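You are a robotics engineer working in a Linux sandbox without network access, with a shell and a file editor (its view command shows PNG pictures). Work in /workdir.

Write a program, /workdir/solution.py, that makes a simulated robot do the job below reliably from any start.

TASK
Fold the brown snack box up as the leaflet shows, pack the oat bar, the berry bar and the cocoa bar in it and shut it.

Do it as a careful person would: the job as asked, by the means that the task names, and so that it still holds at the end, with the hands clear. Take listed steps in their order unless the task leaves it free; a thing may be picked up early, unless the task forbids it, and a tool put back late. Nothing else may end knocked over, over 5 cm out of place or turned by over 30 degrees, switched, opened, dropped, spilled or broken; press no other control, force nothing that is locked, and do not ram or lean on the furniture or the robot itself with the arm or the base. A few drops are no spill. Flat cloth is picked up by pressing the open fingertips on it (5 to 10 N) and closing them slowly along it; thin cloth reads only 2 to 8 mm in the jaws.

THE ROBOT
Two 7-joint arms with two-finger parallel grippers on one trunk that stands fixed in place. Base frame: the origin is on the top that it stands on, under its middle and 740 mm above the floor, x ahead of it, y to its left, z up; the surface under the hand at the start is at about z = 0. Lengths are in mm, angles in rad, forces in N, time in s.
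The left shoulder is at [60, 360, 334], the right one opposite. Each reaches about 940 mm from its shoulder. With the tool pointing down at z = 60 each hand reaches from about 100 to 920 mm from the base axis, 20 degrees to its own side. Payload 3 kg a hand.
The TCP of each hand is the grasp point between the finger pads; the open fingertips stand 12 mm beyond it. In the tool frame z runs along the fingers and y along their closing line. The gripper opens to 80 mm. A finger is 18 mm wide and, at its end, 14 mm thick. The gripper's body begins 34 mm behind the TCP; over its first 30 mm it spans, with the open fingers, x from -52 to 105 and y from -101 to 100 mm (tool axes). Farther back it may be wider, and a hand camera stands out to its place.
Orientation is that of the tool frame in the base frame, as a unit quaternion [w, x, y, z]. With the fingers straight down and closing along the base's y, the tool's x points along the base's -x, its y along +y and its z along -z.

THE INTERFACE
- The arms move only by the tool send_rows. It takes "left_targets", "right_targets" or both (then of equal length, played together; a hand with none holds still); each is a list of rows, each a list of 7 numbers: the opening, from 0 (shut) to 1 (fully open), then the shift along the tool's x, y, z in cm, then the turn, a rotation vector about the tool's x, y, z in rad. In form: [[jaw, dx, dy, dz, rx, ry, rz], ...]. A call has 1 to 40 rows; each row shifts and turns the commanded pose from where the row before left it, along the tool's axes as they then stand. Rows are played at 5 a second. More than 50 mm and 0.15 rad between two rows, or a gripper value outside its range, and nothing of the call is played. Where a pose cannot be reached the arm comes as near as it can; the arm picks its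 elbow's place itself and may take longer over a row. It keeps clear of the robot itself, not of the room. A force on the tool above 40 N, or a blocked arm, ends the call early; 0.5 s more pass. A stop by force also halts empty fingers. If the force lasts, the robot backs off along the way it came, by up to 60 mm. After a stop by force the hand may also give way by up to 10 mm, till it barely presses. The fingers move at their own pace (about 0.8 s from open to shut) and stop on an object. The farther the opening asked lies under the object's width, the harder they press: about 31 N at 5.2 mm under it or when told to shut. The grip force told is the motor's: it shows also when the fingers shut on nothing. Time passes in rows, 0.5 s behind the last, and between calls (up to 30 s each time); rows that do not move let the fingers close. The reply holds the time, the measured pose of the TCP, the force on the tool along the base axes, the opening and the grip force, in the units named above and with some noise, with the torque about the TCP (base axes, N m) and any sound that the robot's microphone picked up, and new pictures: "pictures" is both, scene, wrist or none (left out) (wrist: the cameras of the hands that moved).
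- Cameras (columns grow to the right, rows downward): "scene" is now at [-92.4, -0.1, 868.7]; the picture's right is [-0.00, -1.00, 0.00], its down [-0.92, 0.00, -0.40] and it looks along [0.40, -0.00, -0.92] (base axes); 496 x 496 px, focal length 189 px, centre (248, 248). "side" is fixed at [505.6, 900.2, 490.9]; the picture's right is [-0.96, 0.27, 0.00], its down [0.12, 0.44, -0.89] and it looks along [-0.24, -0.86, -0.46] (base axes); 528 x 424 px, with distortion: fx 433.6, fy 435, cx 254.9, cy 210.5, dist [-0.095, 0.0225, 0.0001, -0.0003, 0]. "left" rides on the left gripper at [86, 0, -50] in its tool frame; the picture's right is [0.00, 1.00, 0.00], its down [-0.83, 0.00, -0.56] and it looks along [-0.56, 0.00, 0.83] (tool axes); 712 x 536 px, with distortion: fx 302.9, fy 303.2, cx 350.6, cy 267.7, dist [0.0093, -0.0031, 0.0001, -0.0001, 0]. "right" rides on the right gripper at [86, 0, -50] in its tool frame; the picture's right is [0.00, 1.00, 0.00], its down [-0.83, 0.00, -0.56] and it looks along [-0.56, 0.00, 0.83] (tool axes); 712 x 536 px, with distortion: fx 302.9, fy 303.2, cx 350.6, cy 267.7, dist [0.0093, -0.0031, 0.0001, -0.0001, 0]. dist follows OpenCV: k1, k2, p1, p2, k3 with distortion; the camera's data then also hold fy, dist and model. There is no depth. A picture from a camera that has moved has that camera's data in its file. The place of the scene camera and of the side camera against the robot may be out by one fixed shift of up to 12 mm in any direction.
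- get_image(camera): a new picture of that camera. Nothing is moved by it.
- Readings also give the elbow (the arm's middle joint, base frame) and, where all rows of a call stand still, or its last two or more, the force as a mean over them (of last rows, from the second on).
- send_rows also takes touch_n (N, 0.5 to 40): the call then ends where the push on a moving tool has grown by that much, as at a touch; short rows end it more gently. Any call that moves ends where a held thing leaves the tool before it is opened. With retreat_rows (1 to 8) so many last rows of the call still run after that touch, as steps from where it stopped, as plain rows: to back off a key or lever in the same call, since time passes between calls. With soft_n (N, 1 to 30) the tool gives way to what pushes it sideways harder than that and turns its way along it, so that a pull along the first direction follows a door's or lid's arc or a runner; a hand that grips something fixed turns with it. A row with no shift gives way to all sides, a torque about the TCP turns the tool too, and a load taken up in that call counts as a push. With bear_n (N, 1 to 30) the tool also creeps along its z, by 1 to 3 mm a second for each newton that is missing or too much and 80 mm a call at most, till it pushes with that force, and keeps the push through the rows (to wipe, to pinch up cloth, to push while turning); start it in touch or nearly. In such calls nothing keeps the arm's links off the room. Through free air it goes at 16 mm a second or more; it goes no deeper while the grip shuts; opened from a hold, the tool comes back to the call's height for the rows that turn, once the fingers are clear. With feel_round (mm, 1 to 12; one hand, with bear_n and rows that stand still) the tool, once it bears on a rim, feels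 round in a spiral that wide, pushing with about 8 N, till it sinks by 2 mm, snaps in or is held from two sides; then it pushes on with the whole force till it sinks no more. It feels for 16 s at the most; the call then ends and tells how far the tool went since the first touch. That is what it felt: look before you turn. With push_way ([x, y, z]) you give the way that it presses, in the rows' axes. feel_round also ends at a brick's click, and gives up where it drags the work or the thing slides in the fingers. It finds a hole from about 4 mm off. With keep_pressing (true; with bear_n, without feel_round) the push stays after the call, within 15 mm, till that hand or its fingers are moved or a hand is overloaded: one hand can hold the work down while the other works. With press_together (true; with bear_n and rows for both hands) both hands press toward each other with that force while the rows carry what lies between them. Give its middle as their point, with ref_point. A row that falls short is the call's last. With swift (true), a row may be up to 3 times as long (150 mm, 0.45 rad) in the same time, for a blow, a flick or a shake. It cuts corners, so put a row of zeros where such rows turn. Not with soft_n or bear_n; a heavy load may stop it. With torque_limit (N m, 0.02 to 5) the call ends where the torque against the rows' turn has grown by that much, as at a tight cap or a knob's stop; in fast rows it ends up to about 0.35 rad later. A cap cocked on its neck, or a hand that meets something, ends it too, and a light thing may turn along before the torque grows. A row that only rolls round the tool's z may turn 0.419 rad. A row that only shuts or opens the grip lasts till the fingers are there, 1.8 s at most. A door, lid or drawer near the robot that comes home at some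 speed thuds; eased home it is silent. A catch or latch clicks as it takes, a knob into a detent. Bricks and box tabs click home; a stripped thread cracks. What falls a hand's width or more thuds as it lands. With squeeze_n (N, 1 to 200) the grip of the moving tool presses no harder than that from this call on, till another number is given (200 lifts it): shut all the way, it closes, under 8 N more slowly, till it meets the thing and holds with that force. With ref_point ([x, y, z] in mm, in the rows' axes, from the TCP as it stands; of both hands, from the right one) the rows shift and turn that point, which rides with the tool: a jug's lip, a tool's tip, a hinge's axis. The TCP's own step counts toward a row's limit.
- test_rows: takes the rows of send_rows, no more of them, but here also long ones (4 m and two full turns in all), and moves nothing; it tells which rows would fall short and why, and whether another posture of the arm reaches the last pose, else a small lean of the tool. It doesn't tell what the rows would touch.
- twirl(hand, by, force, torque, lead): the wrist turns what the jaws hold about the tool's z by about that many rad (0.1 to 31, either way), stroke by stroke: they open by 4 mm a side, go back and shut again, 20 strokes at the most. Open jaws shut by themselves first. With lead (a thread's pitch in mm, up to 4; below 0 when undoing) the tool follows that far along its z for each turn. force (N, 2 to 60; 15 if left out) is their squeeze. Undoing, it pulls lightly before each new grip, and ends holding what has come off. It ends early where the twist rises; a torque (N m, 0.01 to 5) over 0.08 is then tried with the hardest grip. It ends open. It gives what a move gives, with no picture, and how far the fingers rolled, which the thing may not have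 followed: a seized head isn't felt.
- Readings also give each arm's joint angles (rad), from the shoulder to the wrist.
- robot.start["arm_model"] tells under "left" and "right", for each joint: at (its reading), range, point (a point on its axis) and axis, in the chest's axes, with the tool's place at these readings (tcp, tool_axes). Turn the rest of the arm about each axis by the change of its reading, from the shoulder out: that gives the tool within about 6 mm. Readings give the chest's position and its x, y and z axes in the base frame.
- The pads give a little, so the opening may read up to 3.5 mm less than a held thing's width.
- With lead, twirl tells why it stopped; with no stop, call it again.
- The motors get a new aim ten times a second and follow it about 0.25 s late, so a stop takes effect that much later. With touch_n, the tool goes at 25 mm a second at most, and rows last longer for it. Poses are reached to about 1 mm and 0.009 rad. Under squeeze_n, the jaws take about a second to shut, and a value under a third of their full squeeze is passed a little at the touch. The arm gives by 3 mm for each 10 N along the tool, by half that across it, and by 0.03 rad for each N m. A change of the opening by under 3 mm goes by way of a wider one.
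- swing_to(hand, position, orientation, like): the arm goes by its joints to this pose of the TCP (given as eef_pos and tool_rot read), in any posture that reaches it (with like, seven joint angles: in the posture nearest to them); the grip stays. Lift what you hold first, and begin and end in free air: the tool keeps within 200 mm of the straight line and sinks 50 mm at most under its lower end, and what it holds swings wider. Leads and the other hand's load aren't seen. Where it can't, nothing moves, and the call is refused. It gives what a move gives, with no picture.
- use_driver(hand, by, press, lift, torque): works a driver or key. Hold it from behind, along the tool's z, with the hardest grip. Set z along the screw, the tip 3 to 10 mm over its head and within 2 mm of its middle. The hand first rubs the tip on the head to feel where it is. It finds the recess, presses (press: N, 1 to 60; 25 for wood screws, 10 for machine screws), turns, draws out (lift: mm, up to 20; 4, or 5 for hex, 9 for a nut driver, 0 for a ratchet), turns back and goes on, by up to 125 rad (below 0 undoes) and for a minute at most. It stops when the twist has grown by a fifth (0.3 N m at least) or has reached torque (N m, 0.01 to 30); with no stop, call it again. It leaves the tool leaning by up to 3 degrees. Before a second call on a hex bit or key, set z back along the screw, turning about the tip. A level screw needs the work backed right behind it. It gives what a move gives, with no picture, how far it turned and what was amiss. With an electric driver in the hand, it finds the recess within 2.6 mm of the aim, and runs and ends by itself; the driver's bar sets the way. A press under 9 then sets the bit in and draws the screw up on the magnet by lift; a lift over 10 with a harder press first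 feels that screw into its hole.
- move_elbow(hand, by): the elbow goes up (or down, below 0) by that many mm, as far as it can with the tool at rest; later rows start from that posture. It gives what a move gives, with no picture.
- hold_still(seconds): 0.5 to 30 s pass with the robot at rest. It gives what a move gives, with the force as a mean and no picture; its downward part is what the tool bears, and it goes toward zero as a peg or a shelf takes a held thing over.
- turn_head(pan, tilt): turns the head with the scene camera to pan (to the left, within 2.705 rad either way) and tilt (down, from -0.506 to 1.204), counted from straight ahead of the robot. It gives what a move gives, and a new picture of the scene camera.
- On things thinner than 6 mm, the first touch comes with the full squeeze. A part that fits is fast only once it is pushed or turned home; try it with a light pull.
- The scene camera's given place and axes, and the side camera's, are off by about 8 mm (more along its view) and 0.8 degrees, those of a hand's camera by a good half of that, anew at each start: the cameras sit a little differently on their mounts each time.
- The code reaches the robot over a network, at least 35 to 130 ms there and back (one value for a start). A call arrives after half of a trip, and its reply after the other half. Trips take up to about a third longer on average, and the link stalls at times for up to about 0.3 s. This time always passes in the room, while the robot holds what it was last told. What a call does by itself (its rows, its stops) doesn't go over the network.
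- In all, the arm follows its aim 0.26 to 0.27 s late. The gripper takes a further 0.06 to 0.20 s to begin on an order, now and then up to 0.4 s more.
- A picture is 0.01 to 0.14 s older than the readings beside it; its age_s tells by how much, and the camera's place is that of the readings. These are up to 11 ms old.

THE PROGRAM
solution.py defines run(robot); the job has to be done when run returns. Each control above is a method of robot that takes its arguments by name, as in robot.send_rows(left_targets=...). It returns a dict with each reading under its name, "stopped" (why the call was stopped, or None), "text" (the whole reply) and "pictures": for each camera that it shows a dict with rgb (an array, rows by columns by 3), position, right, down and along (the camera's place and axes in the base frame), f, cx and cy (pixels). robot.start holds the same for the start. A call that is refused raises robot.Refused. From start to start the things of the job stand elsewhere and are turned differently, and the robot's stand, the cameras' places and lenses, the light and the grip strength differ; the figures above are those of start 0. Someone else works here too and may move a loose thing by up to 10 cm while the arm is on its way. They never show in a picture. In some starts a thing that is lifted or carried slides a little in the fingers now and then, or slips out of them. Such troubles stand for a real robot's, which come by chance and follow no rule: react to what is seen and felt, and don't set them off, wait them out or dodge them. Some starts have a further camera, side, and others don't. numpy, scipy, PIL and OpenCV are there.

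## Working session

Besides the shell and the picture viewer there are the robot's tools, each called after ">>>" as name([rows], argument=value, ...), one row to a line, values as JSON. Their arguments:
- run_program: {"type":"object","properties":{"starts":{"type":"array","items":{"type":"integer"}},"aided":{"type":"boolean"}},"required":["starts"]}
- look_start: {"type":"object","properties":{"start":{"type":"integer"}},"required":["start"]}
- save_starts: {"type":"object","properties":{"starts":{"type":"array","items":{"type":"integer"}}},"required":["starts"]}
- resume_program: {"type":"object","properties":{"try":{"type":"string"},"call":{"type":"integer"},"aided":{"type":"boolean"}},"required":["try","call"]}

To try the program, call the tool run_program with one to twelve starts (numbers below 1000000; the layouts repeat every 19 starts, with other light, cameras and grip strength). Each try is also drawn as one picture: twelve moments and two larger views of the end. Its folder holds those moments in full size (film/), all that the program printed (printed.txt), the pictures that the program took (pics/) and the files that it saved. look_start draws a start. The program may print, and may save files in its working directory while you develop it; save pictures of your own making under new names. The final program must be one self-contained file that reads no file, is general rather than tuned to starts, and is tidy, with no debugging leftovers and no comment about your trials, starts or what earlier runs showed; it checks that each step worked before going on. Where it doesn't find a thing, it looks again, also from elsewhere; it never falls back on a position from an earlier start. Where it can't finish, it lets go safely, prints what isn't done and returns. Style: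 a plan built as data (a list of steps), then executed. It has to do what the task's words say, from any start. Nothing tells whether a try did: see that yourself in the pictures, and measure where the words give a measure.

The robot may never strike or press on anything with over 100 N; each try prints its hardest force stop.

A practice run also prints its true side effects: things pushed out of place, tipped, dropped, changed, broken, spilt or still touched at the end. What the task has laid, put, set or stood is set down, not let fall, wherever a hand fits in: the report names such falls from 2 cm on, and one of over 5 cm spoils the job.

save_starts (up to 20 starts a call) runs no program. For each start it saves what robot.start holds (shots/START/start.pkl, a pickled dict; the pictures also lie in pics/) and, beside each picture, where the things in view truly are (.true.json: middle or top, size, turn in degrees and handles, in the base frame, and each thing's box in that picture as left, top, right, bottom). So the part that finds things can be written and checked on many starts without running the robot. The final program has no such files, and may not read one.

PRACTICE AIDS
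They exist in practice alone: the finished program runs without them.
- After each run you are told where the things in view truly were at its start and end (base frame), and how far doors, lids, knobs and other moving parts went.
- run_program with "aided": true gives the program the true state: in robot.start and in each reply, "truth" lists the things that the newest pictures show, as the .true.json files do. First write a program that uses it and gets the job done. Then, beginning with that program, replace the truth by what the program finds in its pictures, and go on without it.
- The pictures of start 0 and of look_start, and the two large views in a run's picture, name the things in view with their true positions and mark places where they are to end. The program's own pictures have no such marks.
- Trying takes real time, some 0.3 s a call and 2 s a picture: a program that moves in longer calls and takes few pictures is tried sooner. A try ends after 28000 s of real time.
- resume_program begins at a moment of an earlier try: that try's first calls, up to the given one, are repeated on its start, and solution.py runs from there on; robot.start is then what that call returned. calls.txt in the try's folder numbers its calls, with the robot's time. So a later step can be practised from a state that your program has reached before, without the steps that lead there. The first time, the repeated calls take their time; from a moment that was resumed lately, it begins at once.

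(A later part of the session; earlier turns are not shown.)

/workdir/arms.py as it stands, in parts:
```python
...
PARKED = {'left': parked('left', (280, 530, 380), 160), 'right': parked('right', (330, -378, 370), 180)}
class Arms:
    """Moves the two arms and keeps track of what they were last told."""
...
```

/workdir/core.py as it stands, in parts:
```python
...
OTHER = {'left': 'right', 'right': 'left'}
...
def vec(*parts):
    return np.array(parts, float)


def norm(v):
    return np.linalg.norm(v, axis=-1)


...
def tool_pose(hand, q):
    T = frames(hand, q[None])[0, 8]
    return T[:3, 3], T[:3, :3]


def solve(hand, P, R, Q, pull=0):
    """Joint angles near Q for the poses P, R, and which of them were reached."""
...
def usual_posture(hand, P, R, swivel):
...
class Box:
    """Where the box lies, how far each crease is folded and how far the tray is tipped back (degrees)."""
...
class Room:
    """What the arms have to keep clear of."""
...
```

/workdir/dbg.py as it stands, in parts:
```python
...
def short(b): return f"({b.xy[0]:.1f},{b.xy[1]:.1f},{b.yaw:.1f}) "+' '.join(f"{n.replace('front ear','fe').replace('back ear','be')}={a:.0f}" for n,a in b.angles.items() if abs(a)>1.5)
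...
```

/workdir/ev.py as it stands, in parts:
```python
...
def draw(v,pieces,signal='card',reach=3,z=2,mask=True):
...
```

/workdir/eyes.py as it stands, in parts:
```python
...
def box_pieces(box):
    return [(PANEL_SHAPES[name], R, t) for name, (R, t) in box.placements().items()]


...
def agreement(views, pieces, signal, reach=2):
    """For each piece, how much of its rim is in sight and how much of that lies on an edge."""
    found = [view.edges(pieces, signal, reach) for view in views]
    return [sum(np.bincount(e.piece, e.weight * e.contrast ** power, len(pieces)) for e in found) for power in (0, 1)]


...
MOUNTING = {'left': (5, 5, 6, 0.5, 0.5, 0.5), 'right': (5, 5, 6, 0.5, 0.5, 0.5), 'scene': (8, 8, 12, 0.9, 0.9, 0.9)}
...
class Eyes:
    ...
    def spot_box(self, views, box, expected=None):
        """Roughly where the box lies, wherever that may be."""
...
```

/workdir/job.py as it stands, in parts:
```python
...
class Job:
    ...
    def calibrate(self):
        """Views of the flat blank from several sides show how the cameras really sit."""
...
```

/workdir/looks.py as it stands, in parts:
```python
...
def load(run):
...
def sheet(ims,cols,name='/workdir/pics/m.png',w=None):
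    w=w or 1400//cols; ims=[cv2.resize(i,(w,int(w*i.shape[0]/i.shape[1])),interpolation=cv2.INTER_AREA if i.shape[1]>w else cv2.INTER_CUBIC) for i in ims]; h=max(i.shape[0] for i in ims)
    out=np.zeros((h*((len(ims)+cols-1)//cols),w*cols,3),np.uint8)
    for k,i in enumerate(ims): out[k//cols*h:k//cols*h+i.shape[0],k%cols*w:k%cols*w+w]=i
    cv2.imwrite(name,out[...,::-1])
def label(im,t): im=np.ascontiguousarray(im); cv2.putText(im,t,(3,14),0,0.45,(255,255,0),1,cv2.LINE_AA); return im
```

>>> run_program(starts=[76,77,78,79,80,81,82,83,84,85,86,87])

```text
start 76: the program ran to its end; ended at 1132 s after 696 calls; force stops 0; side effects: none; picture: runs/110_start76/film.png
truly, at the start (base frame, mm): brown snack box middle [191.0, -192.0, 2.0], turned 169.0 degrees; oat bar middle [277.0, 389.0, 10.0], turned 148.0 degrees; brown snack box inside top [191.0, -194.0, 3.0], turned 169.0 degrees; berry bar middle [452.0, 433.0, 10.0], turned 47.0 degrees; cocoa bar middle [421.0, -520.0, 10.0], turned -11.0 degrees; charging chart middle [761.0, -50.0, 133.0], turned 90.0 degrees; leaflet middle [461.0, -100.0, 133.0], turned -82.0 degrees; brown snack box left back ear middle [277.0, -326.0, 2.0], turned to 0.0 degrees (shut 90.0, open 0.0); brown snack box left side middle [299.0, -213.0, 2.0], turned to 0.0 degrees (shut 90.0, open 0.0); brown snack box left lid wing middle [245.0, -436.0, 2.0], turned to 0.0 degrees (shut 90.0, open 0.0); battery pack middle [500.0, 270.0, 13.0], turned -168.0 degrees; brown snack box left front ear middle [322.0, -98.0, 2.0], turned to -0.0 degrees (shut 90.0, open 0.0); brown snack box back wall middle [169.0, -305.0, 2.0], turned to -0.0 degrees (shut 90.0, open 0.0); brown snack box lid middle [147.0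, -413.0, 2.0], turned to 0.0 degrees (shut 90.0, open 0.0); battery pack middle [960.0, 150.0, 28.0], turned 90.0 degrees
truly, at the end (base frame, mm): brown snack box middle [232.0, 39.0, 2.0], turned -180.0 degrees; oat bar middle [231.0, -26.0, 13.0], turned -179.0 degrees; brown snack box inside top [232.0, 37.0, 3.0], turned -180.0 degrees; berry bar middle [233.0, 12.0, 13.0], turned 0.0 degrees; cocoa bar middle [236.0, 72.0, 13.0], turned 0.0 degrees; leaflet middle [465.0, -104.0, 133.0], turned -82.0 degrees
truly, parts that move: brown snack box left back ear turns from 90 (shut) to 0 (open) degrees: 0 at the start, -7.2 to 157.7 on the way, 89.4 at the end; brown snack box left side turns from 90 (shut) to 0 (open) degrees: 0 at the start, 0 to 138 on the way, 89.7 at the end; brown snack box left lid wing turns from 90 (shut) to 0 (open) degrees: 0 at the start, 0 to 158.8 on the way, 93.8 at the end; brown snack box left front ear turns from 90 (shut) to 0 (open) degrees: -0 at the start, -7.3 to 155 on the way, 89.6 at the end; brown snack box back wall turns from 90 (shut) to 0 (open) degrees: -0 at the start, -0.3 to 90.5 on the way, 87.3 at the end; brown snack box lid turns from 90 (shut) to 0 (open) degrees: 0 at the start, -1.9 to 92.4 on the way, 92.4 at the end; brown snack box lid flap turns from 90 (shut) to 0 (open) degrees: 0 at the start, 0 to 109 on the way, 87.2 at the end; brown snack box inner wall turns from 90 (shut) to 0 (open) degrees: 0 at the start, 0 to 108.4 on the way, 94.5 at the end

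start 77: the program ran to its end; ended at 1222 s after 713 calls; force stops 0; side effects: none; picture: runs/110_start77/film.png
truly, at the start (base frame, mm): brown snack box middle [40.0, 192.0, 2.0], turned -179.0 degrees; oat bar middle [264.0, 520.0, 10.0], turned 140.0 degrees; brown snack box inside top [40.0, 191.0, 3.0], turned -179.0 degrees; berry bar middle [388.0, 611.0, 10.0], turned 80.0 degrees; cocoa bar middle [271.0, -205.0, 10.0], turned 15.0 degrees; leaflet middle [402.0, 109.0, 133.0], turned -86.0 degrees; charging chart middle [711.0, 100.0, 133.0], turned 90.0 degrees; battery pack middle [450.0, 420.0, 13.0], turned -168.0 degrees
truly, at the end (base frame, mm): brown snack box middle [185.0, 37.0, 2.0], turned -180.0 degrees; oat bar middle [182.0, -26.0, 13.0], turned 0.0 degrees; brown snack box inside top [185.0, 35.0, 3.0], turned -180.0 degrees; berry bar middle [181.0, 11.0, 13.0], turned 0.0 degrees; cocoa bar middle [182.0, 72.0, 13.0], turned -180.0 degrees; battery pack middle [450.0, 420.0, 13.0], turned -168.0 degrees
truly, parts that move: brown snack box left back ear turns from 90 (shut) to 0 (open) degrees: 0 at the start, -10.8 to 157.5 on the way, 89.4 at the end; brown snack box left side turns from 90 (shut) to 0 (open) degrees: 0 at the start, 0 to 139.7 on the way, 89.2 at the end; brown snack box left lid wing turns from 90 (shut) to 0 (open) degrees: 0 at the start, 0 to 160.1 on the way, 94.5 at the end; brown snack box left front ear turns from 90 (shut) to 0 (open) degrees: -0 at the start, -10.8 to 166.3 on the way, 89.6 at the end; brown snack box back wall turns from 90 (shut) to 0 (open) degrees: -0 at the start, -0.1 to 90.5 on the way, 87.3 at the end; brown snack box lid turns from 90 (shut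) to 0 (open) degrees: 0 at the start, -1.9 to 92.5 on the way, 92.5 at the end; brown snack box lid flap turns from 90 (shut) to 0 (open) degrees: 0 at the start, 0 to 107.4 on the way, 87.1 at the end; brown snack box right lid wing turns from 90 (shut) to 0 (open) degrees: 0 at the start, 0 to 152.9 on the way, 90.5 at the end

start 78: the program ran to its end; ended at 1161 s after 759 calls; force stops 2, the hardest at 40 N; side effects: none; picture: runs/110_start78/film.png
truly, at the start (base frame, mm): brown snack box middle [191.0, -168.0, 2.0], turned 161.0 degrees; oat bar middle [339.0, 349.0, 10.0], turned -95.0 degrees; brown snack box inside top [190.0, -169.0, 3.0], turned 161.0 degrees; berry bar middle [497.0, 340.0, 10.0], turned 172.0 degrees; cocoa bar middle [483.0, -441.0, 10.0], turned -13.0 degrees; leaflet middle [477.0, -139.0, 133.0], turned -93.0 degrees; battery pack middle [500.0, 170.0, 13.0], turned -168.0 degrees; charging chart middle [761.0, -150.0, 133.0], turned 90.0 degrees; brown snack box left side middle [295.0, -203.0, 2.0], turned to 0.0 degrees (shut 90.0, open 0.0); brown snack box left back ear middle [258.0, -312.0, 2.0], turned to 0.0 degrees (shut 90.0, open 0.0)
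truly, at the end (base frame, mm): brown snack box middle [268.0, 35.0, 2.0], turned -180.0 degrees; oat bar middle [270.0, -29.0, 13.0], turned -179.0 degrees; brown snack box inside top [268.0, 33.0, 3.0], turned -180.0 degrees; berry bar middle [265.0, 11.0, 13.0], turned 180.0 degrees; cocoa bar middle [268.0, 71.0, 13.0], turned 0.0 degrees; leaflet middle [478.0, -142.0, 133.0], turned -93.0 degrees
truly, parts that move: brown snack box left side turns from 90 (shut) to 0 (open) degrees: 0 at the start, 0 to 138 on the way, 89.6 at the end; brown snack box left back ear turns from 90 (shut) to 0 (open) degrees: 0 at the start, -7.3 to 155.1 on the way, 89.4 at the end; brown snack box left lid wing turns from 90 (shut) to 0 (open) degrees: 0 at the start, 0 to 155.5 on the way, 91.6 at the end; brown snack box back wall turns from 90 (shut) to 0 (open) degrees: -0 at the start, -0.1 to 90.5 on the way, 87.4 at the end; brown snack box lid turns from 90 (shut) to 0 (open) degrees: 0 at the start, -2 to 93.4 on the way, 93.4 at the end; brown snack box left front ear turns from 90 (shut) to 0 (open) degrees: -0 at the start, -7.4 to 160.2 on the way, 89.6 at the end; brown snack box front wall turns from 90 (shut) to 0 (open) degrees: -0 at the start, -0 to 92.7 on the way, 89.4 at the end; brown snack box wall top turns from 90 (shut) to 0 (open) degrees: -0 at the start, -0.3 to 97.3 on the way, 86 at the end

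start 79: the program ran to its end; ended at 1098 s after 669 calls; force stops 0; side effects: none; picture: runs/110_start79/film.png
truly, at the start (base frame, mm): brown snack box middle [163.0, 128.0, 2.0], turned 167.0 degrees; oat bar middle [401.0, 259.0, 10.0], turned -98.0 degrees; brown snack box inside top [162.0, 126.0, 3.0], turned 167.0 degrees; berry bar middle [277.0, 475.0, 10.0], turned -148.0 degrees; cocoa bar middle [487.0, -386.0, 10.0], turned -80.0 degrees; leaflet middle [473.0, -60.0, 133.0], turned -96.0 degrees; battery pack middle [500.0, 370.0, 13.0], turned -168.0 degrees; charging chart middle [761.0, 50.0, 133.0], turned 90.0 degrees; brown snack box left front ear middle [296.0, 218.0, 2.0], turned to -0.0 degrees (shut 90.0, open 0.0); brown snack box left side middle [270.0, 104.0, 2.0], turned to 0.0 degrees (shut 90.0, open 0.0); brown snack box left back ear middle [245.0, -8.0, 2.0], turned to 0.0 degrees (shut 90.0, open 0.0); brown snack box inner wall middle [200.0, 292.0, 2.0], turned to 0.0 degrees (shut 90.0, open 0.0); brown snack box wall top middle [194.0, 267.0, 2.0], turned to -0.0 degrees (shut 90.0, open 0.0); brown snack box left lid wing middle [210.0, -117.0, 2.0], turned to 0.0 degrees (shut 90.0, open 0.0); brown snack box front wall middle [188.0, 240.0, 2.0], turned to -0.0 degrees (shut 90.0, open 0.0)
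truly, at the end (base frame, mm): brown snack box middle [250.0, 44.0, 2.0], turned -180.0 degrees; oat bar middle [253.0, -19.0, 13.0], turned 0.0 degrees; brown snack box inside top [250.0, 42.0, 3.0], turned -180.0 degrees; berry bar middle [249.0, 18.0, 13.0], turned 0.0 degrees; cocoa bar middle [250.0, 81.0, 13.0], turned 1.0 degrees; leaflet middle [475.0, -62.0, 133.0], turned -96.0 degrees
truly, parts that move: brown snack box left front ear turns from 90 (shut) to 0 (open) degrees: -0 at the start, -10.8 to 156.7 on the way, 89.6 at the end; brown snack box left side turns from 90 (shut) to 0 (open) degrees: 0 at the start, 0 to 139.7 on the way, 89.4 at the end; brown snack box left back ear turns from 90 (shut) to 0 (open) degrees: 0 at the start, -10.8 to 156.6 on the way, 89.4 at the end; brown snack box inner wall turns from 90 (shut) to 0 (open) degrees: 0 at the start, 0 to 107.4 on the way, 92.8 at the end; brown snack box wall top turns from 90 (shut) to 0 (open) degrees: -0 at the start, -0.3 to 97.4 on the way, 86.4 at the end; brown snack box left lid wing turns from 90 (shut) to 0 (open) degrees: 0 at the start, 0 to 160 on the way, 94.5 at the end; brown snack box front wall turns from 90 (shut) to 0 (open) degrees: -0 at the start, -0.1 to 90.6 on the way, 89.4 at the end; brown snack box lid turns from 90 (shut) to 0 (open) degrees: 0 at the start, -1.8 to 92.7 on the way, 92.7 at the end

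start 80: the program ran to its end; ended at 1214 s after 718 calls; force stops 1, the hardest at 40 N; side effects: none; picture: runs/110_start80/film.png
truly, at the start (base frame, mm): brown snack box middle [196.0, -119.0, 2.0], turned 143.0 degrees; oat bar middle [551.0, 444.0, 10.0], turned 60.0 degrees; brown snack box inside top [195.0, -120.0, 3.0], turned 143.0 degrees; berry bar middle [327.0, 366.0, 10.0], turned -175.0 degrees; cocoa bar middle [438.0, -478.0, 10.0], turned 58.0 degrees; leaflet middle [500.0, -63.0, 133.0], turned -91.0 degrees; battery pack middle [500.0, 270.0, 13.0], turned -168.0 degrees; charging chart middle [761.0, -50.0, 133.0], turned 90.0 degrees; brown snack box left front ear middle [355.0, -91.0, 2.0], turned to -0.0 degrees (shut 90.0, open 0.0); battery pack middle [960.0, 260.0, 28.0], turned 90.0 degrees; brown snack box left side middle [284.0, -185.0, 2.0], turned to 0.0 degrees (shut 90.0, open 0.0); battery pack middle [960.0, 150.0, 28.0], turned 90.0 degrees
truly, at the end (base frame, mm): brown snack box middle [295.0, 41.0, 2.0], turned -179.0 degrees; oat bar middle [300.0, -24.0, 13.0], turned 1.0 degrees; brown snack box inside top [295.0, 39.0, 3.0], turned -179.0 degrees; berry bar middle [294.0, 15.0, 13.0], turned -179.0 degrees; cocoa bar middle [294.0, 76.0, 13.0], turned -179.0 degrees
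truly, parts that move: brown snack box left front ear turns from 90 (shut) to 0 (open) degrees: -0 at the start, -9.9 to 158.3 on the way, 89.6 at the end; brown snack box left side turns from 90 (shut) to 0 (open) degrees: 0 at the start, 0 to 139.2 on the way, 89.4 at the end; brown snack box left back ear turns from 90 (shut) to 0 (open) degrees: 0 at the start, -9.8 to 155.7 on the way, 89.4 at the end; brown snack box left lid wing turns from 90 (shut) to 0 (open) degrees: 0 at the start, 0 to 157.5 on the way, 92.7 at the end; brown snack box inner wall turns from 90 (shut) to 0 (open) degrees: 0 at the start, -1.5 to 108 on the way, 94.3 at the end; brown snack box wall top turns from 90 (shut) to 0 (open) degrees: -0 at the start, -0.1 to 89 on the way, 84.8 at the end; brown snack box front wall turns from 90 (shut) to 0 (open) degrees: -0 at the start, -0 to 90.6 on the way, 89.4 at the end; brown snack box right front ear turns from 90 (shut) to 0 (open) degrees: -0 at the start, -11.2 to 97 on the way, 89.6 at the end

start 81: the program ran to its end; ended at 1092 s after 673 calls; force stops 0; side effects: none; picture: runs/110_start81/film.png
truly, at the start (base frame, mm): brown snack box middle [106.0, -195.0, 2.0], turned -174.0 degrees; oat bar middle [311.0, -134.0, 10.0], turned -123.0 degrees; brown snack box inside top [106.0, -197.0, 3.0], turned -174.0 degrees; berry bar middle [266.0, 200.0, 10.0], turned -150.0 degrees; cocoa bar middle [534.0, -467.0, 10.0], turned 150.0 degrees; leaflet middle [484.0, -136.0, 133.0], turned -88.0 degrees; charging chart middle [761.0, -150.0, 133.0], turned 90.0 degrees; battery pack middle [500.0, 170.0, 13.0], turned -168.0 degrees; brown snack box left lid wing middle [228.0, -413.0, 2.0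], turned to 0.0 degrees (shut 90.0, open 0.0)
truly, at the end (base frame, mm): brown snack box middle [277.0, 40.0, 2.0], turned -180.0 degrees; oat bar middle [280.0, -25.0, 13.0], turned 0.0 degrees; brown snack box inside top [277.0, 39.0, 3.0], turned -180.0 degrees; berry bar middle [279.0, 13.0, 13.0], turned -180.0 degrees; cocoa bar middle [277.0, 74.0, 13.0], turned -179.0 degrees; leaflet middle [485.0, -133.0, 133.0], turned -88.0 degrees
truly, parts that move: brown snack box left lid wing turns from 90 (shut) to 0 (open) degrees: 0 at the start, 0 to 159.7 on the way, 94.4 at the end; brown snack box left back ear turns from 90 (shut) to 0 (open) degrees: 0 at the start, -14.5 to 154.5 on the way, 89.4 at the end; brown snack box lid turns from 90 (shut) to 0 (open) degrees: 0 at the start, -1.9 to 93 on the way, 93 at the end; brown snack box back wall turns from 90 (shut) to 0 (open) degrees: -0 at the start, -0.2 to 90.5 on the way, 87.3 at the end; brown snack box left side turns from 90 (shut) to 0 (open) degrees: 0 at the start, 0 to 141.4 on the way, 89.5 at the end; brown snack box lid flap turns from 90 (shut) to 0 (open) degrees: 0 at the start, 0 to 106.7 on the way, 86.6 at the end; brown snack box left front ear turns from 90 (shut) to 0 (open) degrees: -0 at the start, -14.5 to 167.2 on the way, 89.6 at the end; brown snack box front wall turns from 90 (shut) to 0 (open) degrees: -0 at the start, -0 to 90.6 on the way, 89.4 at the end

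start 82: the program ran to its end; ended at 652 s after 410 calls; force stops 0; side effects: none; picture: runs/110_start82/film.png
truly, at the start (base frame, mm): brown snack box middle [120.0, -201.0, 2.0], turned -176.0 degrees; oat bar middle [157.0, 238.0, 10.0], turned -24.0 degrees; brown snack box inside top [120.0, -203.0, 3.0], turned -176.0 degrees; berry bar middle [320.0, 275.0, 10.0], turned -8.0 degrees; cocoa bar middle [426.0, -661.0, 10.0], turned -60.0 degrees; charging chart middle [711.0, -200.0, 133.0], turned 90.0 degrees; leaflet middle [388.0, -236.0, 133.0], turned -83.0 degrees; brown snack box left lid wing middle [237.0, -421.0, 2.0], turned to 0.0 degrees (shut 90.0, open 0.0); brown snack box left back ear middle [238.0, -307.0, 2.0], turned to 0.0 degrees (shut 90.0, open 0.0); battery pack middle [450.0, 120.0, 13.0], turned -168.0 degrees; brown snack box lid flap middle [144.0, -531.0, 2.0], turned to 0.0 degrees (shut 90.0, open 0.0); brown snack box lid middle [137.0, -426.0, 2.0], turned to 0.0 degrees (shut 90.0, open 0.0); brown snack box back wall middle [128.0, -316.0, 2.0], turned to -0.0 degrees (shut 90.0, open 0.0); brown snack box left side middle [230.0, -193.0, 2.0], turned to 0.0 degrees (shut 90.0, open 0.0); brown snack box left front ear middle [221.0, -76.0, 2.0], turned to -0.0 degrees (shut 90.0, open 0.0)
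truly, at the end (base frame, mm): brown snack box middle [120.0, -201.0, 2.0], turned -176.0 degrees; oat bar middle [157.0, 238.0, 10.0], turned -24.0 degrees; brown snack box inside top [120.0, -203.0, 3.0], turned -176.0 degrees; berry bar middle [320.0, 275.0, 10.0], turned -8.0 degrees; cocoa bar middle [426.0, -661.0, 10.0], turned -60.0 degrees; leaflet middle [514.0, -235.0, 133.0], turned -90.0 degrees; brown snack box left lid wing middle [237.0, -421.0, 2.0], turned to 0.0 degrees (shut 90.0, open 0.0); brown snack box left back ear middle [238.0, -307.0, 2.0], turned to 0.0 degrees (shut 90.0, open 0.0); brown snack box lid middle [137.0, -426.0, 2.0], turned to 0.0 degrees (shut 90.0, open 0.0); brown snack box left side middle [230.0, -193.0, 2.0], turned to 0.0 degrees (shut 90.0, open 0.0); brown snack box back wall middle [128.0, -316.0, 2.0], turned to -0.0 degrees (shut 90.0, open 0.0); espresso lid middle [166.0, 731.0, 7.0], turned -59.0 degrees; brown snack box lid flap middle [144.0, -531.0, 2.0], turned to 0.0 degrees (shut 90.0, open 0.0)
truly, parts that move: brown snack box left lid wing turns from 90 (shut) to 0 (open) degrees: 0 at the start, 0 to 0 on the way, 0 at the end; brown snack box left back ear turns from 90 (shut) to 0 (open) degrees: 0 at the start, 0 to 0 on the way, 0 at the end; brown snack box lid flap turns from 90 (shut) to 0 (open) degrees: 0 at the start, 0 to 0 on the way, 0 at the end; brown snack box lid turns from 90 (shut) to 0 (open) degrees: 0 at the start, 0 to 0 on the way, 0 at the end; brown snack box back wall turns from 90 (shut) to 0 (open) degrees: -0 at the start, -0 to -0 on the way, -0 at the end; brown snack box left side turns from 90 (shut) to 0 (open) degrees: 0 at the start, 0 to 0 on the way, 0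 at the end; brown snack box left front ear turns from 90 (shut) to 0 (open) degrees: -0 at the start, -0 to -0 on the way, -0 at the end; brown snack box front wall turns from 90 (shut) to 0 (open) degrees: -0 at the start, -0 to -0 on the way, -0 at the end
Could not calibrate the cameras: the pictures of the blank do not agree. Not done: calibrate the cameras; take the oat bar out of the way; take the berry bar out of the way; take the cocoa bar out of the way; fold the first side wall up; fold the second side wall up; fold an ear in; fold an ear in; fold an ear in; fold an ear in; fold the front wall up; roll the front wall over till its tabs click; fold the back wall up; fold the flap; fold the first wing; fold the second wing; pack the oat bar; pack the berry bar; pack the cocoa bar; shut the lid
Could not put the leaflet back: the leaflet does not get to its place. Not done: put the leaflet back; take the hands away

start 83: the program ran to its end; ended at 1166 s after 712 calls; force stops 0; side effects: none; picture: runs/110_start83/film.png
truly, at the start (base frame, mm): brown snack box middle [89.0, -167.0, 2.0], turned 177.0 degrees; oat bar middle [234.0, 219.0, 10.0], turned -88.0 degrees; brown snack box inside top [89.0, -169.0, 3.0], turned 177.0 degrees; berry bar middle [334.0, 353.0, 10.0], turned 170.0 degrees; cocoa bar middle [393.0, -564.0, 10.0], turned -126.0 degrees; battery pack middle [500.0, 170.0, 13.0], turned -168.0 degrees; charging chart middle [761.0, -150.0, 133.0], turned 90.0 degrees; leaflet middle [405.0, -145.0, 133.0], turned -94.0 degrees; brown snack box left lid wing middle [177.0, -400.0, 2.0], turned to 0.0 degrees (shut 90.0, open 0.0); battery pack middle [960.0, 50.0, 28.0], turned 90.0 degrees
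truly, at the end (base frame, mm): brown snack box middle [189.0, 42.0, 2.0], turned -180.0 degrees; oat bar middle [190.0, -21.0, 13.0], turned -180.0 degrees; brown snack box inside top [189.0, 41.0, 3.0], turned -180.0 degrees; berry bar middle [192.0, 16.0, 13.0], turned -180.0 degrees; cocoa bar middle [191.0, 79.0, 13.0], turned 0.0 degrees; leaflet middle [403.0, -149.0, 133.0], turned -94.0 degrees
truly, parts that move: brown snack box left lid wing turns from 90 (shut) to 0 (open) degrees: 0 at the start, 0 to 158.5 on the way, 93.6 at the end; brown snack box left back ear turns from 90 (shut) to 0 (open) degrees: 0 at the start, -7.2 to 157.1 on the way, 89.4 at the end; brown snack box left side turns from 90 (shut) to 0 (open) degrees: 0 at the start, 0 to 138 on the way, 89.6 at the end; brown snack box lid turns from 90 (shut) to 0 (open) degrees: 0 at the start, -1.9 to 93.4 on the way, 93.4 at the end; brown snack box left front ear turns from 90 (shut) to 0 (open) degrees: -0 at the start, -7.2 to 156.5 on the way, 89.6 at the end; brown snack box front wall turns from 90 (shut) to 0 (open) degrees: -0 at the start, -0 to 90.6 on the way, 89.4 at the end; brown snack box wall top turns from 90 (shut) to 0 (open) degrees: -0 at the start, -0.3 to 96.3 on the way, 86.2 at the end; brown snack box inner wall turns from 90 (shut) to 0 (open) degrees: 0 at the start, 0 to 107.8 on the way, 92.9 at the end

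start 84: the program ran to its end; ended at 1104 s after 668 calls; force stops 0; side effects: none; picture: runs/110_start84/film.png
truly, at the start (base frame, mm): brown snack box middle [180.0, -28.0, 2.0], turned -177.0 degrees; oat bar middle [522.0, 417.0, 10.0], turned -24.0 degrees; brown snack box inside top [180.0, -30.0, 3.0], turned -177.0 degrees; berry bar middle [302.0, 453.0, 10.0], turned 119.0 degrees; cocoa bar middle [377.0, -563.0, 10.0], turned -75.0 degrees; leaflet middle [415.0, -79.0, 133.0], turned -89.0 degrees; charging chart middle [761.0, -50.0, 133.0], turned 90.0 degrees; battery pack middle [500.0, 270.0, 13.0], turned -168.0 degrees; brown snack box left back ear middle [297.0, -136.0, 2.0], turned to 0.0 degrees (shut 90.0, open 0.0); brown snack box left lid wing middle [294.0, -251.0, 2.0], turned to 0.0 degrees (shut 90.0, open 0.0); brown snack box left side middle [290.0, -22.0, 2.0], turned to 0.0 degrees (shut 90.0, open 0.0); brown snack box left front ear middle [283.0, 95.0, 2.0], turned to -0.0 degrees (shut 90.0, open 0.0); brown snack box back wall middle [187.0, -144.0, 2.0], turned to -0.0 degrees (shut 90.0, open 0.0); brown snack box lid middle [194.0, -253.0, 2.0], turned to 0.0 degrees (shut 90.0, open 0.0)
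truly, at the end (base frame, mm): brown snack box middle [212.0, 42.0, 2.0], turned -179.0 degrees; oat bar middle [215.0, -22.0, 13.0], turned 1.0 degrees; brown snack box inside top [212.0, 41.0, 3.0], turned -179.0 degrees; berry bar middle [209.0, 18.0, 13.0], turned 1.0 degrees; cocoa bar middle [213.0, 77.0, 13.0], turned 1.0 degrees; leaflet middle [415.0, -76.0, 133.0], turned -89.0 degrees
truly, parts that move: brown snack box left back ear turns from 90 (shut) to 0 (open) degrees: 0 at the start, -11.1 to 156 on the way, 89.4 at the end; brown snack box left lid wing turns from 90 (shut) to 0 (open) degrees: 0 at the start, 0 to 157.3 on the way, 93.1 at the end; brown snack box left side turns from 90 (shut) to 0 (open) degrees: 0 at the start, 0 to 139.8 on the way, 89.6 at the end; brown snack box left front ear turns from 90 (shut) to 0 (open) degrees: -0 at the start, -11.1 to 156.5 on the way, 89.6 at the end; brown snack box back wall turns from 90 (shut) to 0 (open) degrees: -0 at the start, -0.3 to 90.5 on the way, 87.3 at the end; brown snack box lid turns from 90 (shut) to 0 (open) degrees: 0 at the start, -1.9 to 92.7 on the way, 92.7 at the end; brown snack box lid flap turns from 90 (shut) to 0 (open) degrees: 0 at the start, 0 to 107.4 on the way, 86.9 at the end; brown snack box front wall turns from 90 (shut) to 0 (open) degrees: -0 at the start, -0.3 to 90.6 on the way, 89.4 at the end

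start 85: the program ran to its end; ended at 1112 s after 702 calls; force stops 0; side effects: none; picture: runs/110_start85/film.png
truly, at the start (base frame, mm): brown snack box middle [210.0, -82.0, 2.0], turned -180.0 degrees; oat bar middle [459.0, 350.0, 10.0], turned -89.0 degrees; brown snack box inside top [210.0, -84.0, 3.0], turned -180.0 degrees; berry bar middle [221.0, 282.0, 10.0], turned 43.0 degrees; cocoa bar middle [351.0, -557.0, 10.0], turned -51.0 degrees; battery pack middle [500.0, 170.0, 13.0], turned -168.0 degrees; leaflet middle [450.0, -187.0, 133.0], turned -89.0 degrees; brown snack box left front ear middle [319.0, 36.0, 2.0], turned to -0.0 degrees (shut 90.0, open 0.0); charging chart middle [761.0, -150.0, 133.0], turned 90.0 degrees; brown snack box left lid wing middle [311.0, -310.0, 2.0], turned to 0.0 degrees (shut 90.0, open 0.0); brown snack box inner wall middle [209.0, 87.0, 2.0], turned to 0.0 degrees (shut 90.0, open 0.0); brown snack box wall top middle [209.0, 60.0, 2.0], turned to -0.0 degrees (shut 90.0, open 0.0); brown snack box left back ear middle [320.0, -196.0, 2.0], turned to 0.0 degrees (shut 90.0, open 0.0); brown snack box left side middle [320.0, -82.0, 2.0], turned to 0.0 degrees (shut 90.0, open 0.0); brown snack box front wall middle [209.0, 33.0, 2.0], turned to -0.0 degrees (shut 90.0, open 0.0)
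truly, at the end (base frame, mm): brown snack box middle [245.0, 39.0, 2.0], turned -180.0 degrees; oat bar middle [245.0, -24.0, 13.0], turned -180.0 degrees; brown snack box inside top [245.0, 37.0, 3.0], turned -180.0 degrees; berry bar middle [248.0, 14.0, 13.0], turned 0.0 degrees; cocoa bar middle [244.0, 76.0, 13.0], turned 1.0 degrees; leaflet middle [452.0, -188.0, 133.0], turned -89.0 degrees
truly, parts that move: brown snack box left front ear turns from 90 (shut) to 0 (open) degrees: -0 at the start, -11.2 to 155.5 on the way, 89.6 at the end; brown snack box left lid wing turns from 90 (shut) to 0 (open) degrees: 0 at the start, 0 to 157.5 on the way, 93.1 at the end; brown snack box inner wall turns from 90 (shut) to 0 (open) degrees: 0 at the start, -1.6 to 109.9 on the way, 93.4 at the end; brown snack box wall top turns from 90 (shut) to 0 (open) degrees: -0 at the start, -0.3 to 97.5 on the way, 85.7 at the end; brown snack box left back ear turns from 90 (shut) to 0 (open) degrees: 0 at the start, -11.2 to 155.9 on the way, 89.4 at the end; brown snack box left side turns from 90 (shut) to 0 (open) degrees: 0 at the start, 0 to 139.9 on the way, 89.6 at the end; brown snack box front wall turns from 90 (shut) to 0 (open) degrees: -0 at the start, -0 to 90.6 on the way, 89.4 at the end; brown snack box lid flap turns from 90 (shut) to 0 (open) degrees: 0 at the start, 0 to 108.1 on the way, 87.1 at the end

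start 86: the program ran to its end; ended at 1158 s after 716 calls; force stops 0; side effects: none; picture: runs/110_start86/film.png
truly, at the start (base frame, mm): brown snack box middle [217.0, 30.0, 2.0], turned -166.0 degrees; oat bar middle [255.0, 363.0, 10.0], turned 72.0 degrees; brown snack box inside top [218.0, 28.0, 3.0], turned -166.0 degrees; berry bar middle [217.0, 560.0, 10.0], turned 34.0 degrees; cocoa bar middle [477.0, -320.0, 10.0], turned -60.0 degrees; charging chart middle [761.0, 50.0, 133.0], turned 90.0 degrees; leaflet middle [462.0, 45.0, 133.0], turned -83.0 degrees; battery pack middle [500.0, 370.0, 13.0], turned -168.0 degrees; brown snack box left back ear middle [351.0, -55.0, 2.0], turned to 0.0 degrees (shut 90.0, open 0.0); brown snack box left lid wing middle [369.0, -168.0, 2.0], turned to 0.0 degrees (shut 90.0, open 0.0); battery pack middle [960.0, -260.0, 28.0], turned 90.0 degrees; brown snack box left side middle [324.0, 56.0, 2.0], turned to 0.0 degrees (shut 90.0, open 0.0)
truly, at the end (base frame, mm): brown snack box middle [233.0, 38.0, 2.0], turned -180.0 degrees; oat bar middle [235.0, -25.0, 13.0], turned 0.0 degrees; brown snack box inside top [233.0, 36.0, 3.0], turned -180.0 degrees; berry bar middle [236.0, 12.0, 13.0], turned 0.0 degrees
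truly, parts that move: brown snack box left back ear turns from 90 (shut) to 0 (open) degrees: 0 at the start, -12.4 to 156.7 on the way, 89.4 at the end; brown snack box left lid wing turns from 90 (shut) to 0 (open) degrees: 0 at the start, 0 to 159.3 on the way, 94 at the end; brown snack box left side turns from 90 (shut) to 0 (open) degrees: 0 at the start, 0 to 140.5 on the way, 89.2 at the end; brown snack box lid flap turns from 90 (shut) to 0 (open) degrees: 0 at the start, 0 to 109.2 on the way, 87.3 at the end; brown snack box lid turns from 90 (shut) to 0 (open) degrees: 0 at the start, -1.8 to 92.2 on the way, 92.2 at the end; brown snack box right lid wing turns from 90 (shut) to 0 (open) degrees: 0 at the start, 0 to 154.8 on the way, 91.4 at the end; brown snack box left front ear turns from 90 (shut) to 0 (open) degrees: -0 at the start, -12.4 to 156 on the way, 89.6 at the end; brown snack box back wall turns from 90 (shut) to 0 (open) degrees: -0 at the start, -0.1 to 90.5 on the way, 87.3 at the end

start 87: the program ran to its end; ended at 1252 s after 739 calls; force stops 3, the hardest at 54 N; side effects: none; picture: runs/110_start87/film.png
truly, at the start (base frame, mm): brown snack box middle [141.0, 140.0, 2.0], turned 174.0 degrees; oat bar middle [505.0, 546.0, 10.0], turned 57.0 degrees; brown snack box inside top [141.0, 139.0, 3.0], turned 174.0 degrees; berry bar middle [324.0, 508.0, 10.0], turned -12.0 degrees; cocoa bar middle [488.0, -316.0, 10.0], turned -10.0 degrees; leaflet middle [478.0, 29.0, 133.0], turned -81.0 degrees; charging chart middle [761.0, 50.0, 133.0], turned 90.0 degrees; brown snack box left side middle [251.0, 128.0, 2.0], turned to 0.0 degrees (shut 90.0, open 0.0); brown snack box left back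 ear middle [238.0, 14.0, 2.0], turned to 0.0 degrees (shut 90.0, open 0.0); battery pack middle [500.0, 370.0, 13.0], turned -168.0 degrees; brown snack box left front ear middle [263.0, 245.0, 2.0], turned to -0.0 degrees (shut 90.0, open 0.0); brown snack box left lid wing middle [216.0, -98.0, 2.0], turned to 0.0 degrees (shut 90.0, open 0.0); brown snack box back wall middle [129.0, 26.0, 2.0], turned to -0.0 degrees (shut 90.0, open 0.0); brown snack box front wall middle [154.0, 255.0, 2.0], turned to -0.0 degrees (shut 90.0, open 0.0)
truly, at the end (base frame, mm): brown snack box middle [249.0, 40.0, 2.0], turned 180.0 degrees; oat bar middle [249.0, -25.0, 13.0], turned 0.0 degrees; brown snack box inside top [249.0, 38.0, 3.0], turned 180.0 degrees; berry bar middle [251.0, 15.0, 13.0], turned 180.0 degrees
truly, parts that move: brown snack box left side turns from 90 (shut) to 0 (open) degrees: 0 at the start, 0 to 138.1 on the way, 89.3 at the end; brown snack box left back ear turns from 90 (shut) to 0 (open) degrees: 0 at the start, -7.5 to 157.7 on the way, 89.4 at the end; brown snack box left front ear turns from 90 (shut) to 0 (open) degrees: -0 at the start, -7.6 to 169.5 on the way, 89.6 at the end; brown snack box left lid wing turns from 90 (shut) to 0 (open) degrees: 0 at the start, 0 to 156.3 on the way, 92 at the end; brown snack box back wall turns from 90 (shut) to 0 (open) degrees: -0 at the start, -0.4 to 90.5 on the way, 87.3 at the end; brown snack box front wall turns from 90 (shut) to 0 (open) degrees: -0 at the start, -0 to 90.6 on the way, 89.4 at the end; brown snack box lid turns from 90 (shut) to 0 (open) degrees: 0 at the start, -1.9 to 93 on the way, 93 at the end; brown snack box right lid wing turns from 90 (shut) to 0 (open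) degrees: 0 at the start, 0 to 152.2 on the way, 90.1 at the end
```

View /workdir/runs/110_start87/film.png

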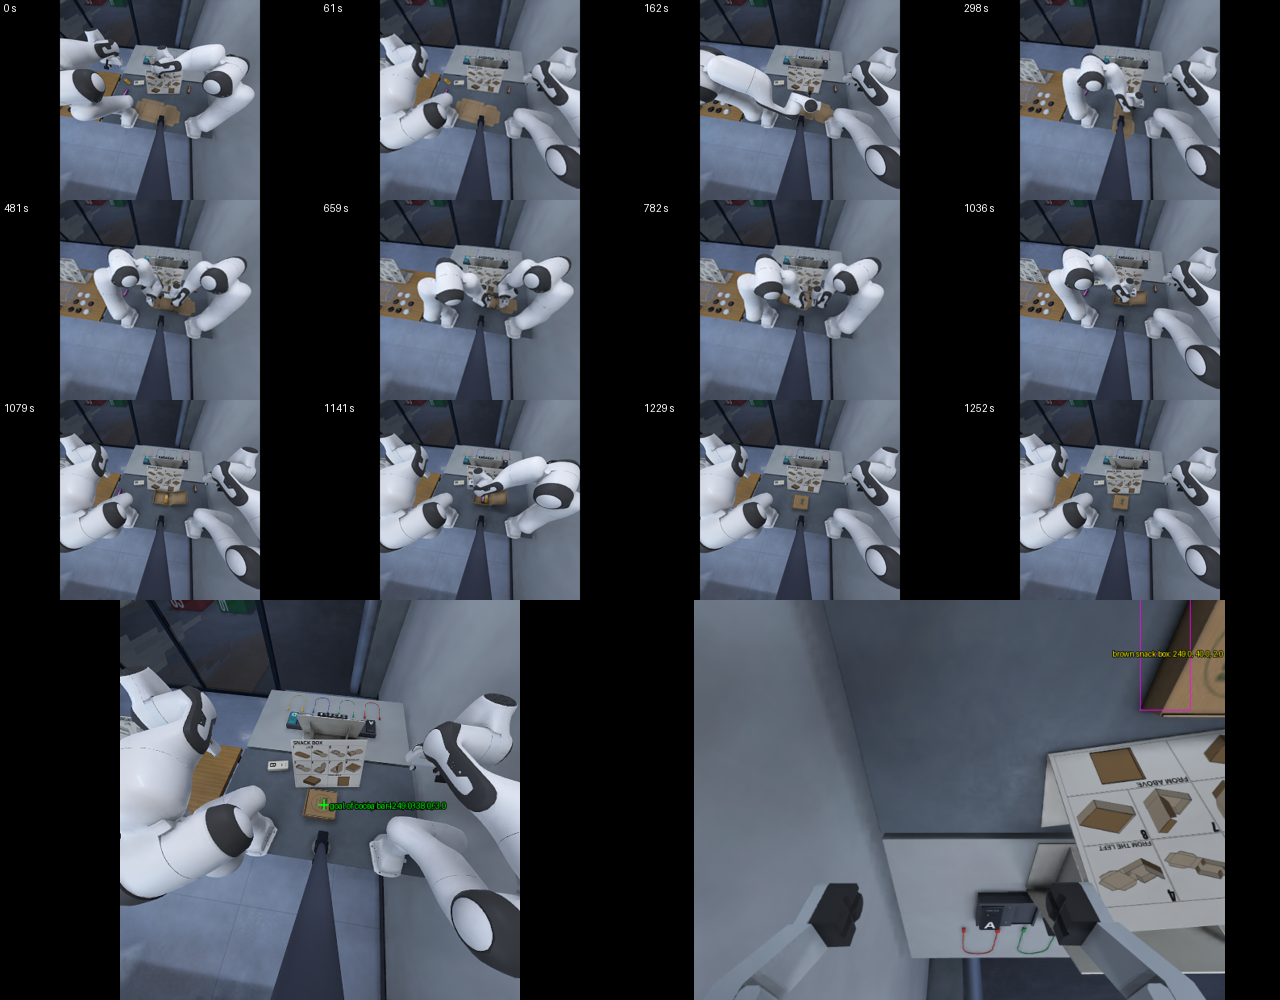

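```bash
cd /workdir; cp solution.py old/c8/solution_110.py; ls runs/110_start82 runs/110_start82/pics | head -60 | tr '\n' ' '; ls runs/110_start82/pics | wc -l; head -70 runs/110_start82/calls.txt | cut -c1-110 | awk '{printf "%s | ", $0} NR%3==0{print ""}' | tail -14
```

```text
runs/110_start82: calls.txt film film.png pics printed.txt solution.py  runs/110_start82/pics: 000_left.json 000_left.png 000_right.json 000_right.png 000_scene.json 000_scene.png 000_side.json 000_side.png 006_scene.json 006_scene.png 007_left.json 007_left.png 008_right.json 008_right.png 012_scene.json 012_scene.png 013_left.json 013_left.png 026_scene.json 026_scene.png 027_left.json 027_left.png 028_right.json 028_right.png 031_left.json 031_left.png 033_left.json 033_left.png 037_left.json 037_left.png 039_left.json 039_left.png 043_left.json 043_left.png 049_right.json 049_right.png 052_right.json 052_right.png 055_right.json 055_right.png 058_right.json 058_right.png 061_right.json 061_right.png 064_scene.json 064_scene.png 065_left.json 065_left.png 066_right.json 066_right.png 069_left.json 392
31 47.0 s swing_to | 32 47.1 s get_image | 33 48.2 s send_rows | 
34 54.6 s swing_to | 35 54.7 s get_image | 36 59.9 s swing_to | 
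37 60.9 s send_rows | 38 65.2 s swing_to | 39 65.3 s get_image | 
40 70.7 s swing_to | 41 70.8 s get_image | 42 71.9 s send_rows | 
43 73.9 s swing_to | 44 74.0 s get_image | 45 77.0 s swing_to | 
46 77.1 s get_image | 47 78.1 s send_rows | 48 79.8 s swing_to | 
49 79.9 s get_image | 50 82.8 s swing_to | 51 82.9 s get_image | 
52 83.1 s get_image | 53 83.3 s get_image | 54 91.2 s swing_to | 
55 91.3 s get_image | 56 94.5 s swing_to | 57 94.6 s get_image | 
58 95.6 s send_rows | 59 98.0 s swing_to | 60 98.1 s get_image | 
61 100.7 s swing_to | 62 100.8 s get_image | 63 101.9 s send_rows | 
64 108.3 s swing_to | 65 108.4 s get_image | 66 112.8 s swing_to | 
67 117.1 s swing_to | 68 117.2 s get_image | 69 122.6 s swing_to | 
70 122.7 s get_image | 
```

```bash
cd /workdir && cat runs/110_start82/pics/031_left.json | cut -c1-600; cat > t4.py <<'E'
from ev import *
import os
d='runs/110_start82/pics/'
fs=sorted(f for f in os.listdir(d) if f.endswith('png') and 31<=int(f[:3])<=66)
sheet([label(cv2.imread(d+f)[...,::-1],f) for f in fs if '065' not in f],4)
E
python t4.py
```

```text
{"position": [291.5, -178.4, 332.4], "right": [0.0052, -1.0, 0.0008], "down": [-0.8724, -0.0042, 0.4887], "along": [-0.4887, -0.0033, -0.8725], "f": 302.9, "cx": 350.6, "cy": 267.7, "fy": 303.2, "dist": [0.0093, -0.0031, 0.0001, -0.0001, 0], "model": "radial", "age_s": 0.044}
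```

View /workdir/pics/m.png

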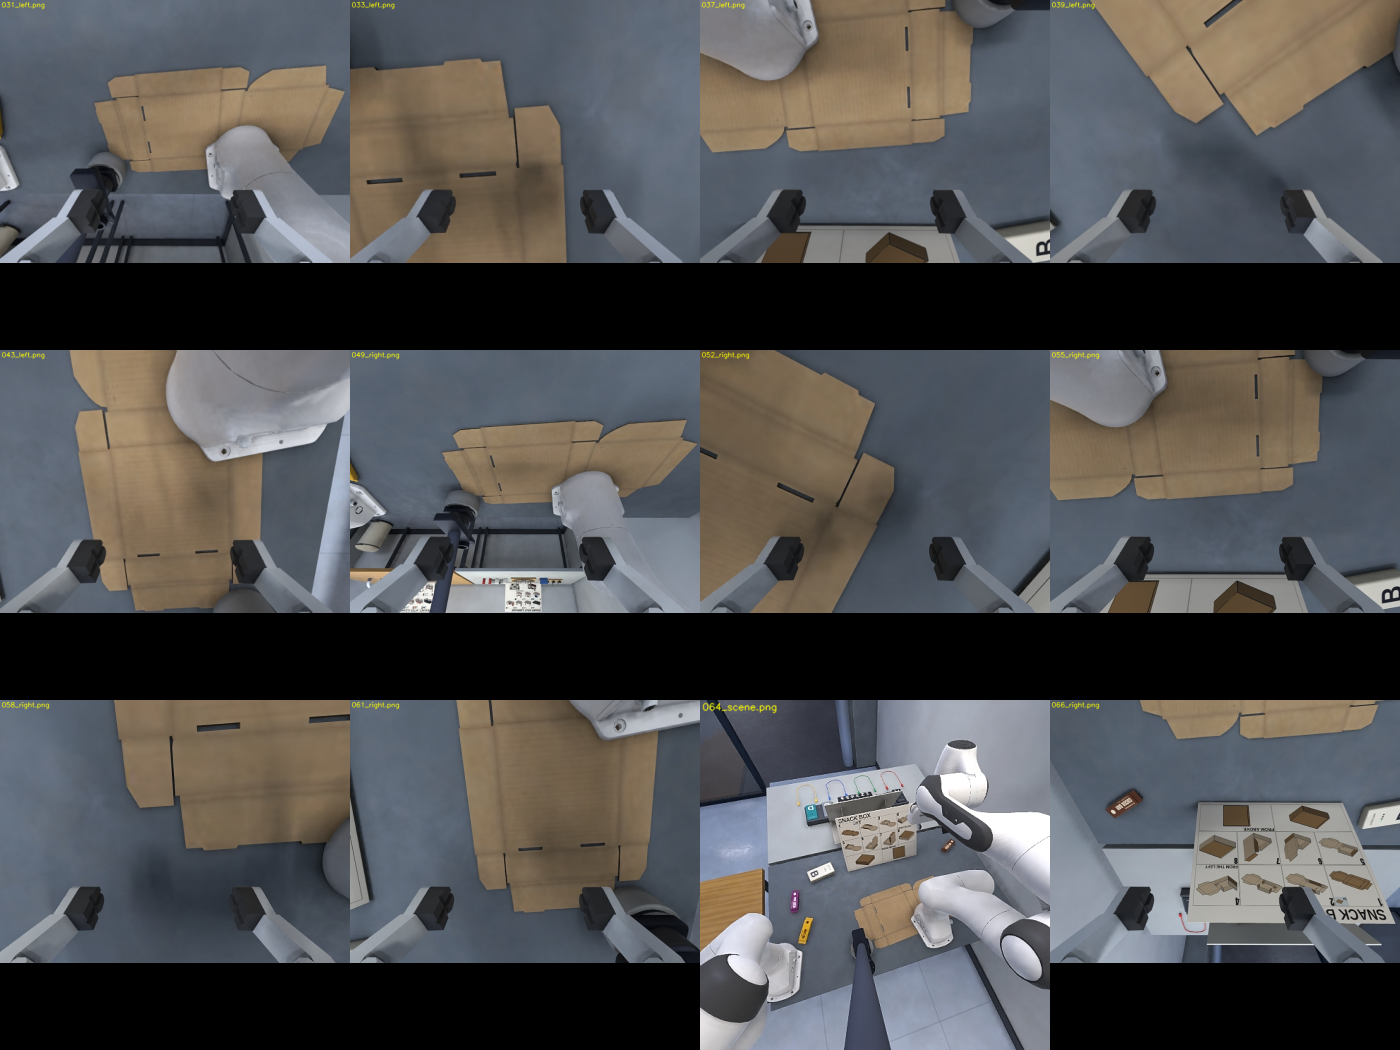

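```bash
cd /workdir && cat > raw.py <<'E'
from ev import *
import os,json
CAM=np.array([[0,1,0],[-0.83,0,-0.56],[-0.56,0,0.83]]).T; CAM/=np.linalg.norm(CAM,axis=0)
class Raw:
    """Views from the pictures of a tidy run; the arm postures are guessed."""
    def __init__(s,run):
        s.d=f'runs/{run}/pics/'; s.files={int(f[:-4].split('_')[0]):f[:-4] for f in sorted(os.listdir(s.d)) if f.endswith('png') and not f.startswith('000')}
        s.arms=Arms.__new__(Arms); s.arms.room=Room(); s.eyes=Eyes(s.arms); s.arms.jaw={h:1 for h in OTHER}
        s.views(sorted(s.files)[:3])
    def view(s,i):
        f=s.files[i]; cam=f.split('_')[1]; p={k:np.array(v) if isinstance(v,list) else v for k,v in json.load(open(s.d+f+'.json')).items()}; p['rgb']=np.ascontiguousarray(cv2.imread(s.d+f+'.png')[...,::-1]); r={}
        for h in OTHER:
            q=PARKED[h]
            if h==cam:
                R=Rotation.from_matrix(np.array([p[n] for n in('right','down','along')]).T@CAM.T).as_matrix(); P=p['position']-R@vec(86,0,-50)
                q=solve(h,P[None],R[None],usual_posture(h,P[None],R[None],0),pull=8)[0][0]
            P,R=tool_pose(h,q); x,y,z,w=Rotation.from_matrix(R).as_quat(); r.update({h+'_eef_pos':P,h+'_tool_rot':[w,x,y,z],h+'_joint angles':q,h+'_width':80})
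        s.arms.reply=r; v=s.eyes.view(cam,p); v.id=i; return v
    def views(s,ids): return [s.view(i) for i in ids if i in s.files]
E
cat > t4.py <<'E'
from raw import *
r=Raw('110_start82'); vs=r.views(range(31,67)); T=Box((120,-201),4); r.arms.room.easel=(vec(514,-235),0)
b=r.eyes.calibrate(vs,T); print(b)
sh=[np.sum(agreement([v for v in vs if v.camera==cam],box_pieces(b or T),'card'),1) for cam in MOUNTING]
print(sh,r.eyes.offsets)
v=vs[-3]; sheet([draw(v,box_pieces(T),z=4)[850:1550,750:1550]],1,w=700)
E
OMP_NUM_THREADS=1 python t4.py
```

```text
None
[array([552.13, 191.26]), array([641.55, 530.9 ]), array([137.5 ,  90.58])] {'left': array([-0.19,  1.56, -0.22, -0.19, -0.03, -0.08]), 'right': array([0., 0., 0., 0., 0., 0.]), 'scene': array([-2.48,  2.01, -7.75, -0.36, -0.85,  0.07])}
```

View /workdir/pics/m.png

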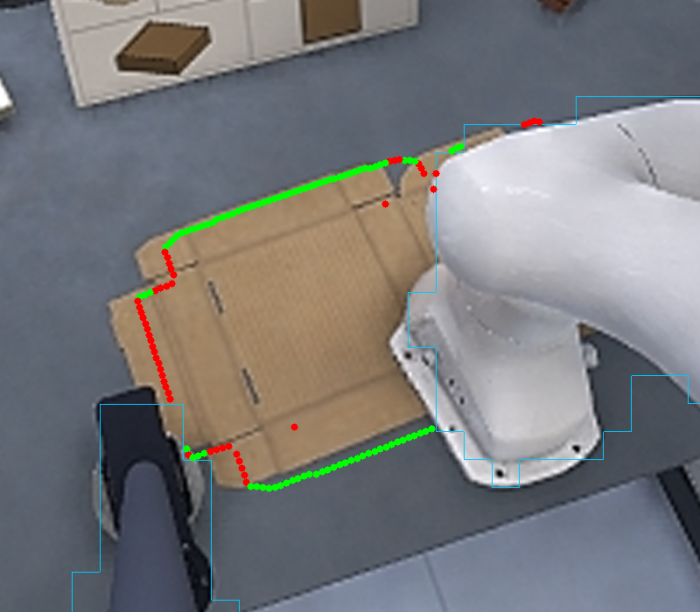

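```bash
cd /workdir && cat > t4.py <<'E'
from raw import *
r=Raw('110_start82'); vs=r.views(range(31,67)); T=Box((120,-201),4); r.arms.room.easel=(vec(514,-235),0)
print(r.eyes.table)
print(short(r.eyes.spot_box([v for v in vs if v.camera!='scene'],T)))
pal=np.uint8([(60,60,90),(200,150,90),(120,80,20),(230,230,230),(255,255,255),(255,220,0),(255,0,160),(90,20,0)])
f=r.views([7])[0]
sheet([draw(vs[0],box_pieces(T),reach=6),draw(vs[2],box_pieces(T),reach=6),draw(vs[5],box_pieces(T),reach=6),draw(vs[7],box_pieces(T),reach=6),pal[vs[0].kinds],draw(vs[-3],box_pieces(T),z=4)[850:1400,750:1550]],3)
E
OMP_NUM_THREADS=1 python t4.py
```

```text
{'scene': array([-0.08,  0.11,  0.67], dtype=float32), 'left': array([-0.1 ,  0.12,  0.66], dtype=float32), 'right': array([ 0.01, -0.03,  0.73], dtype=float32)}
(242.9,448.8,91.2) 
```

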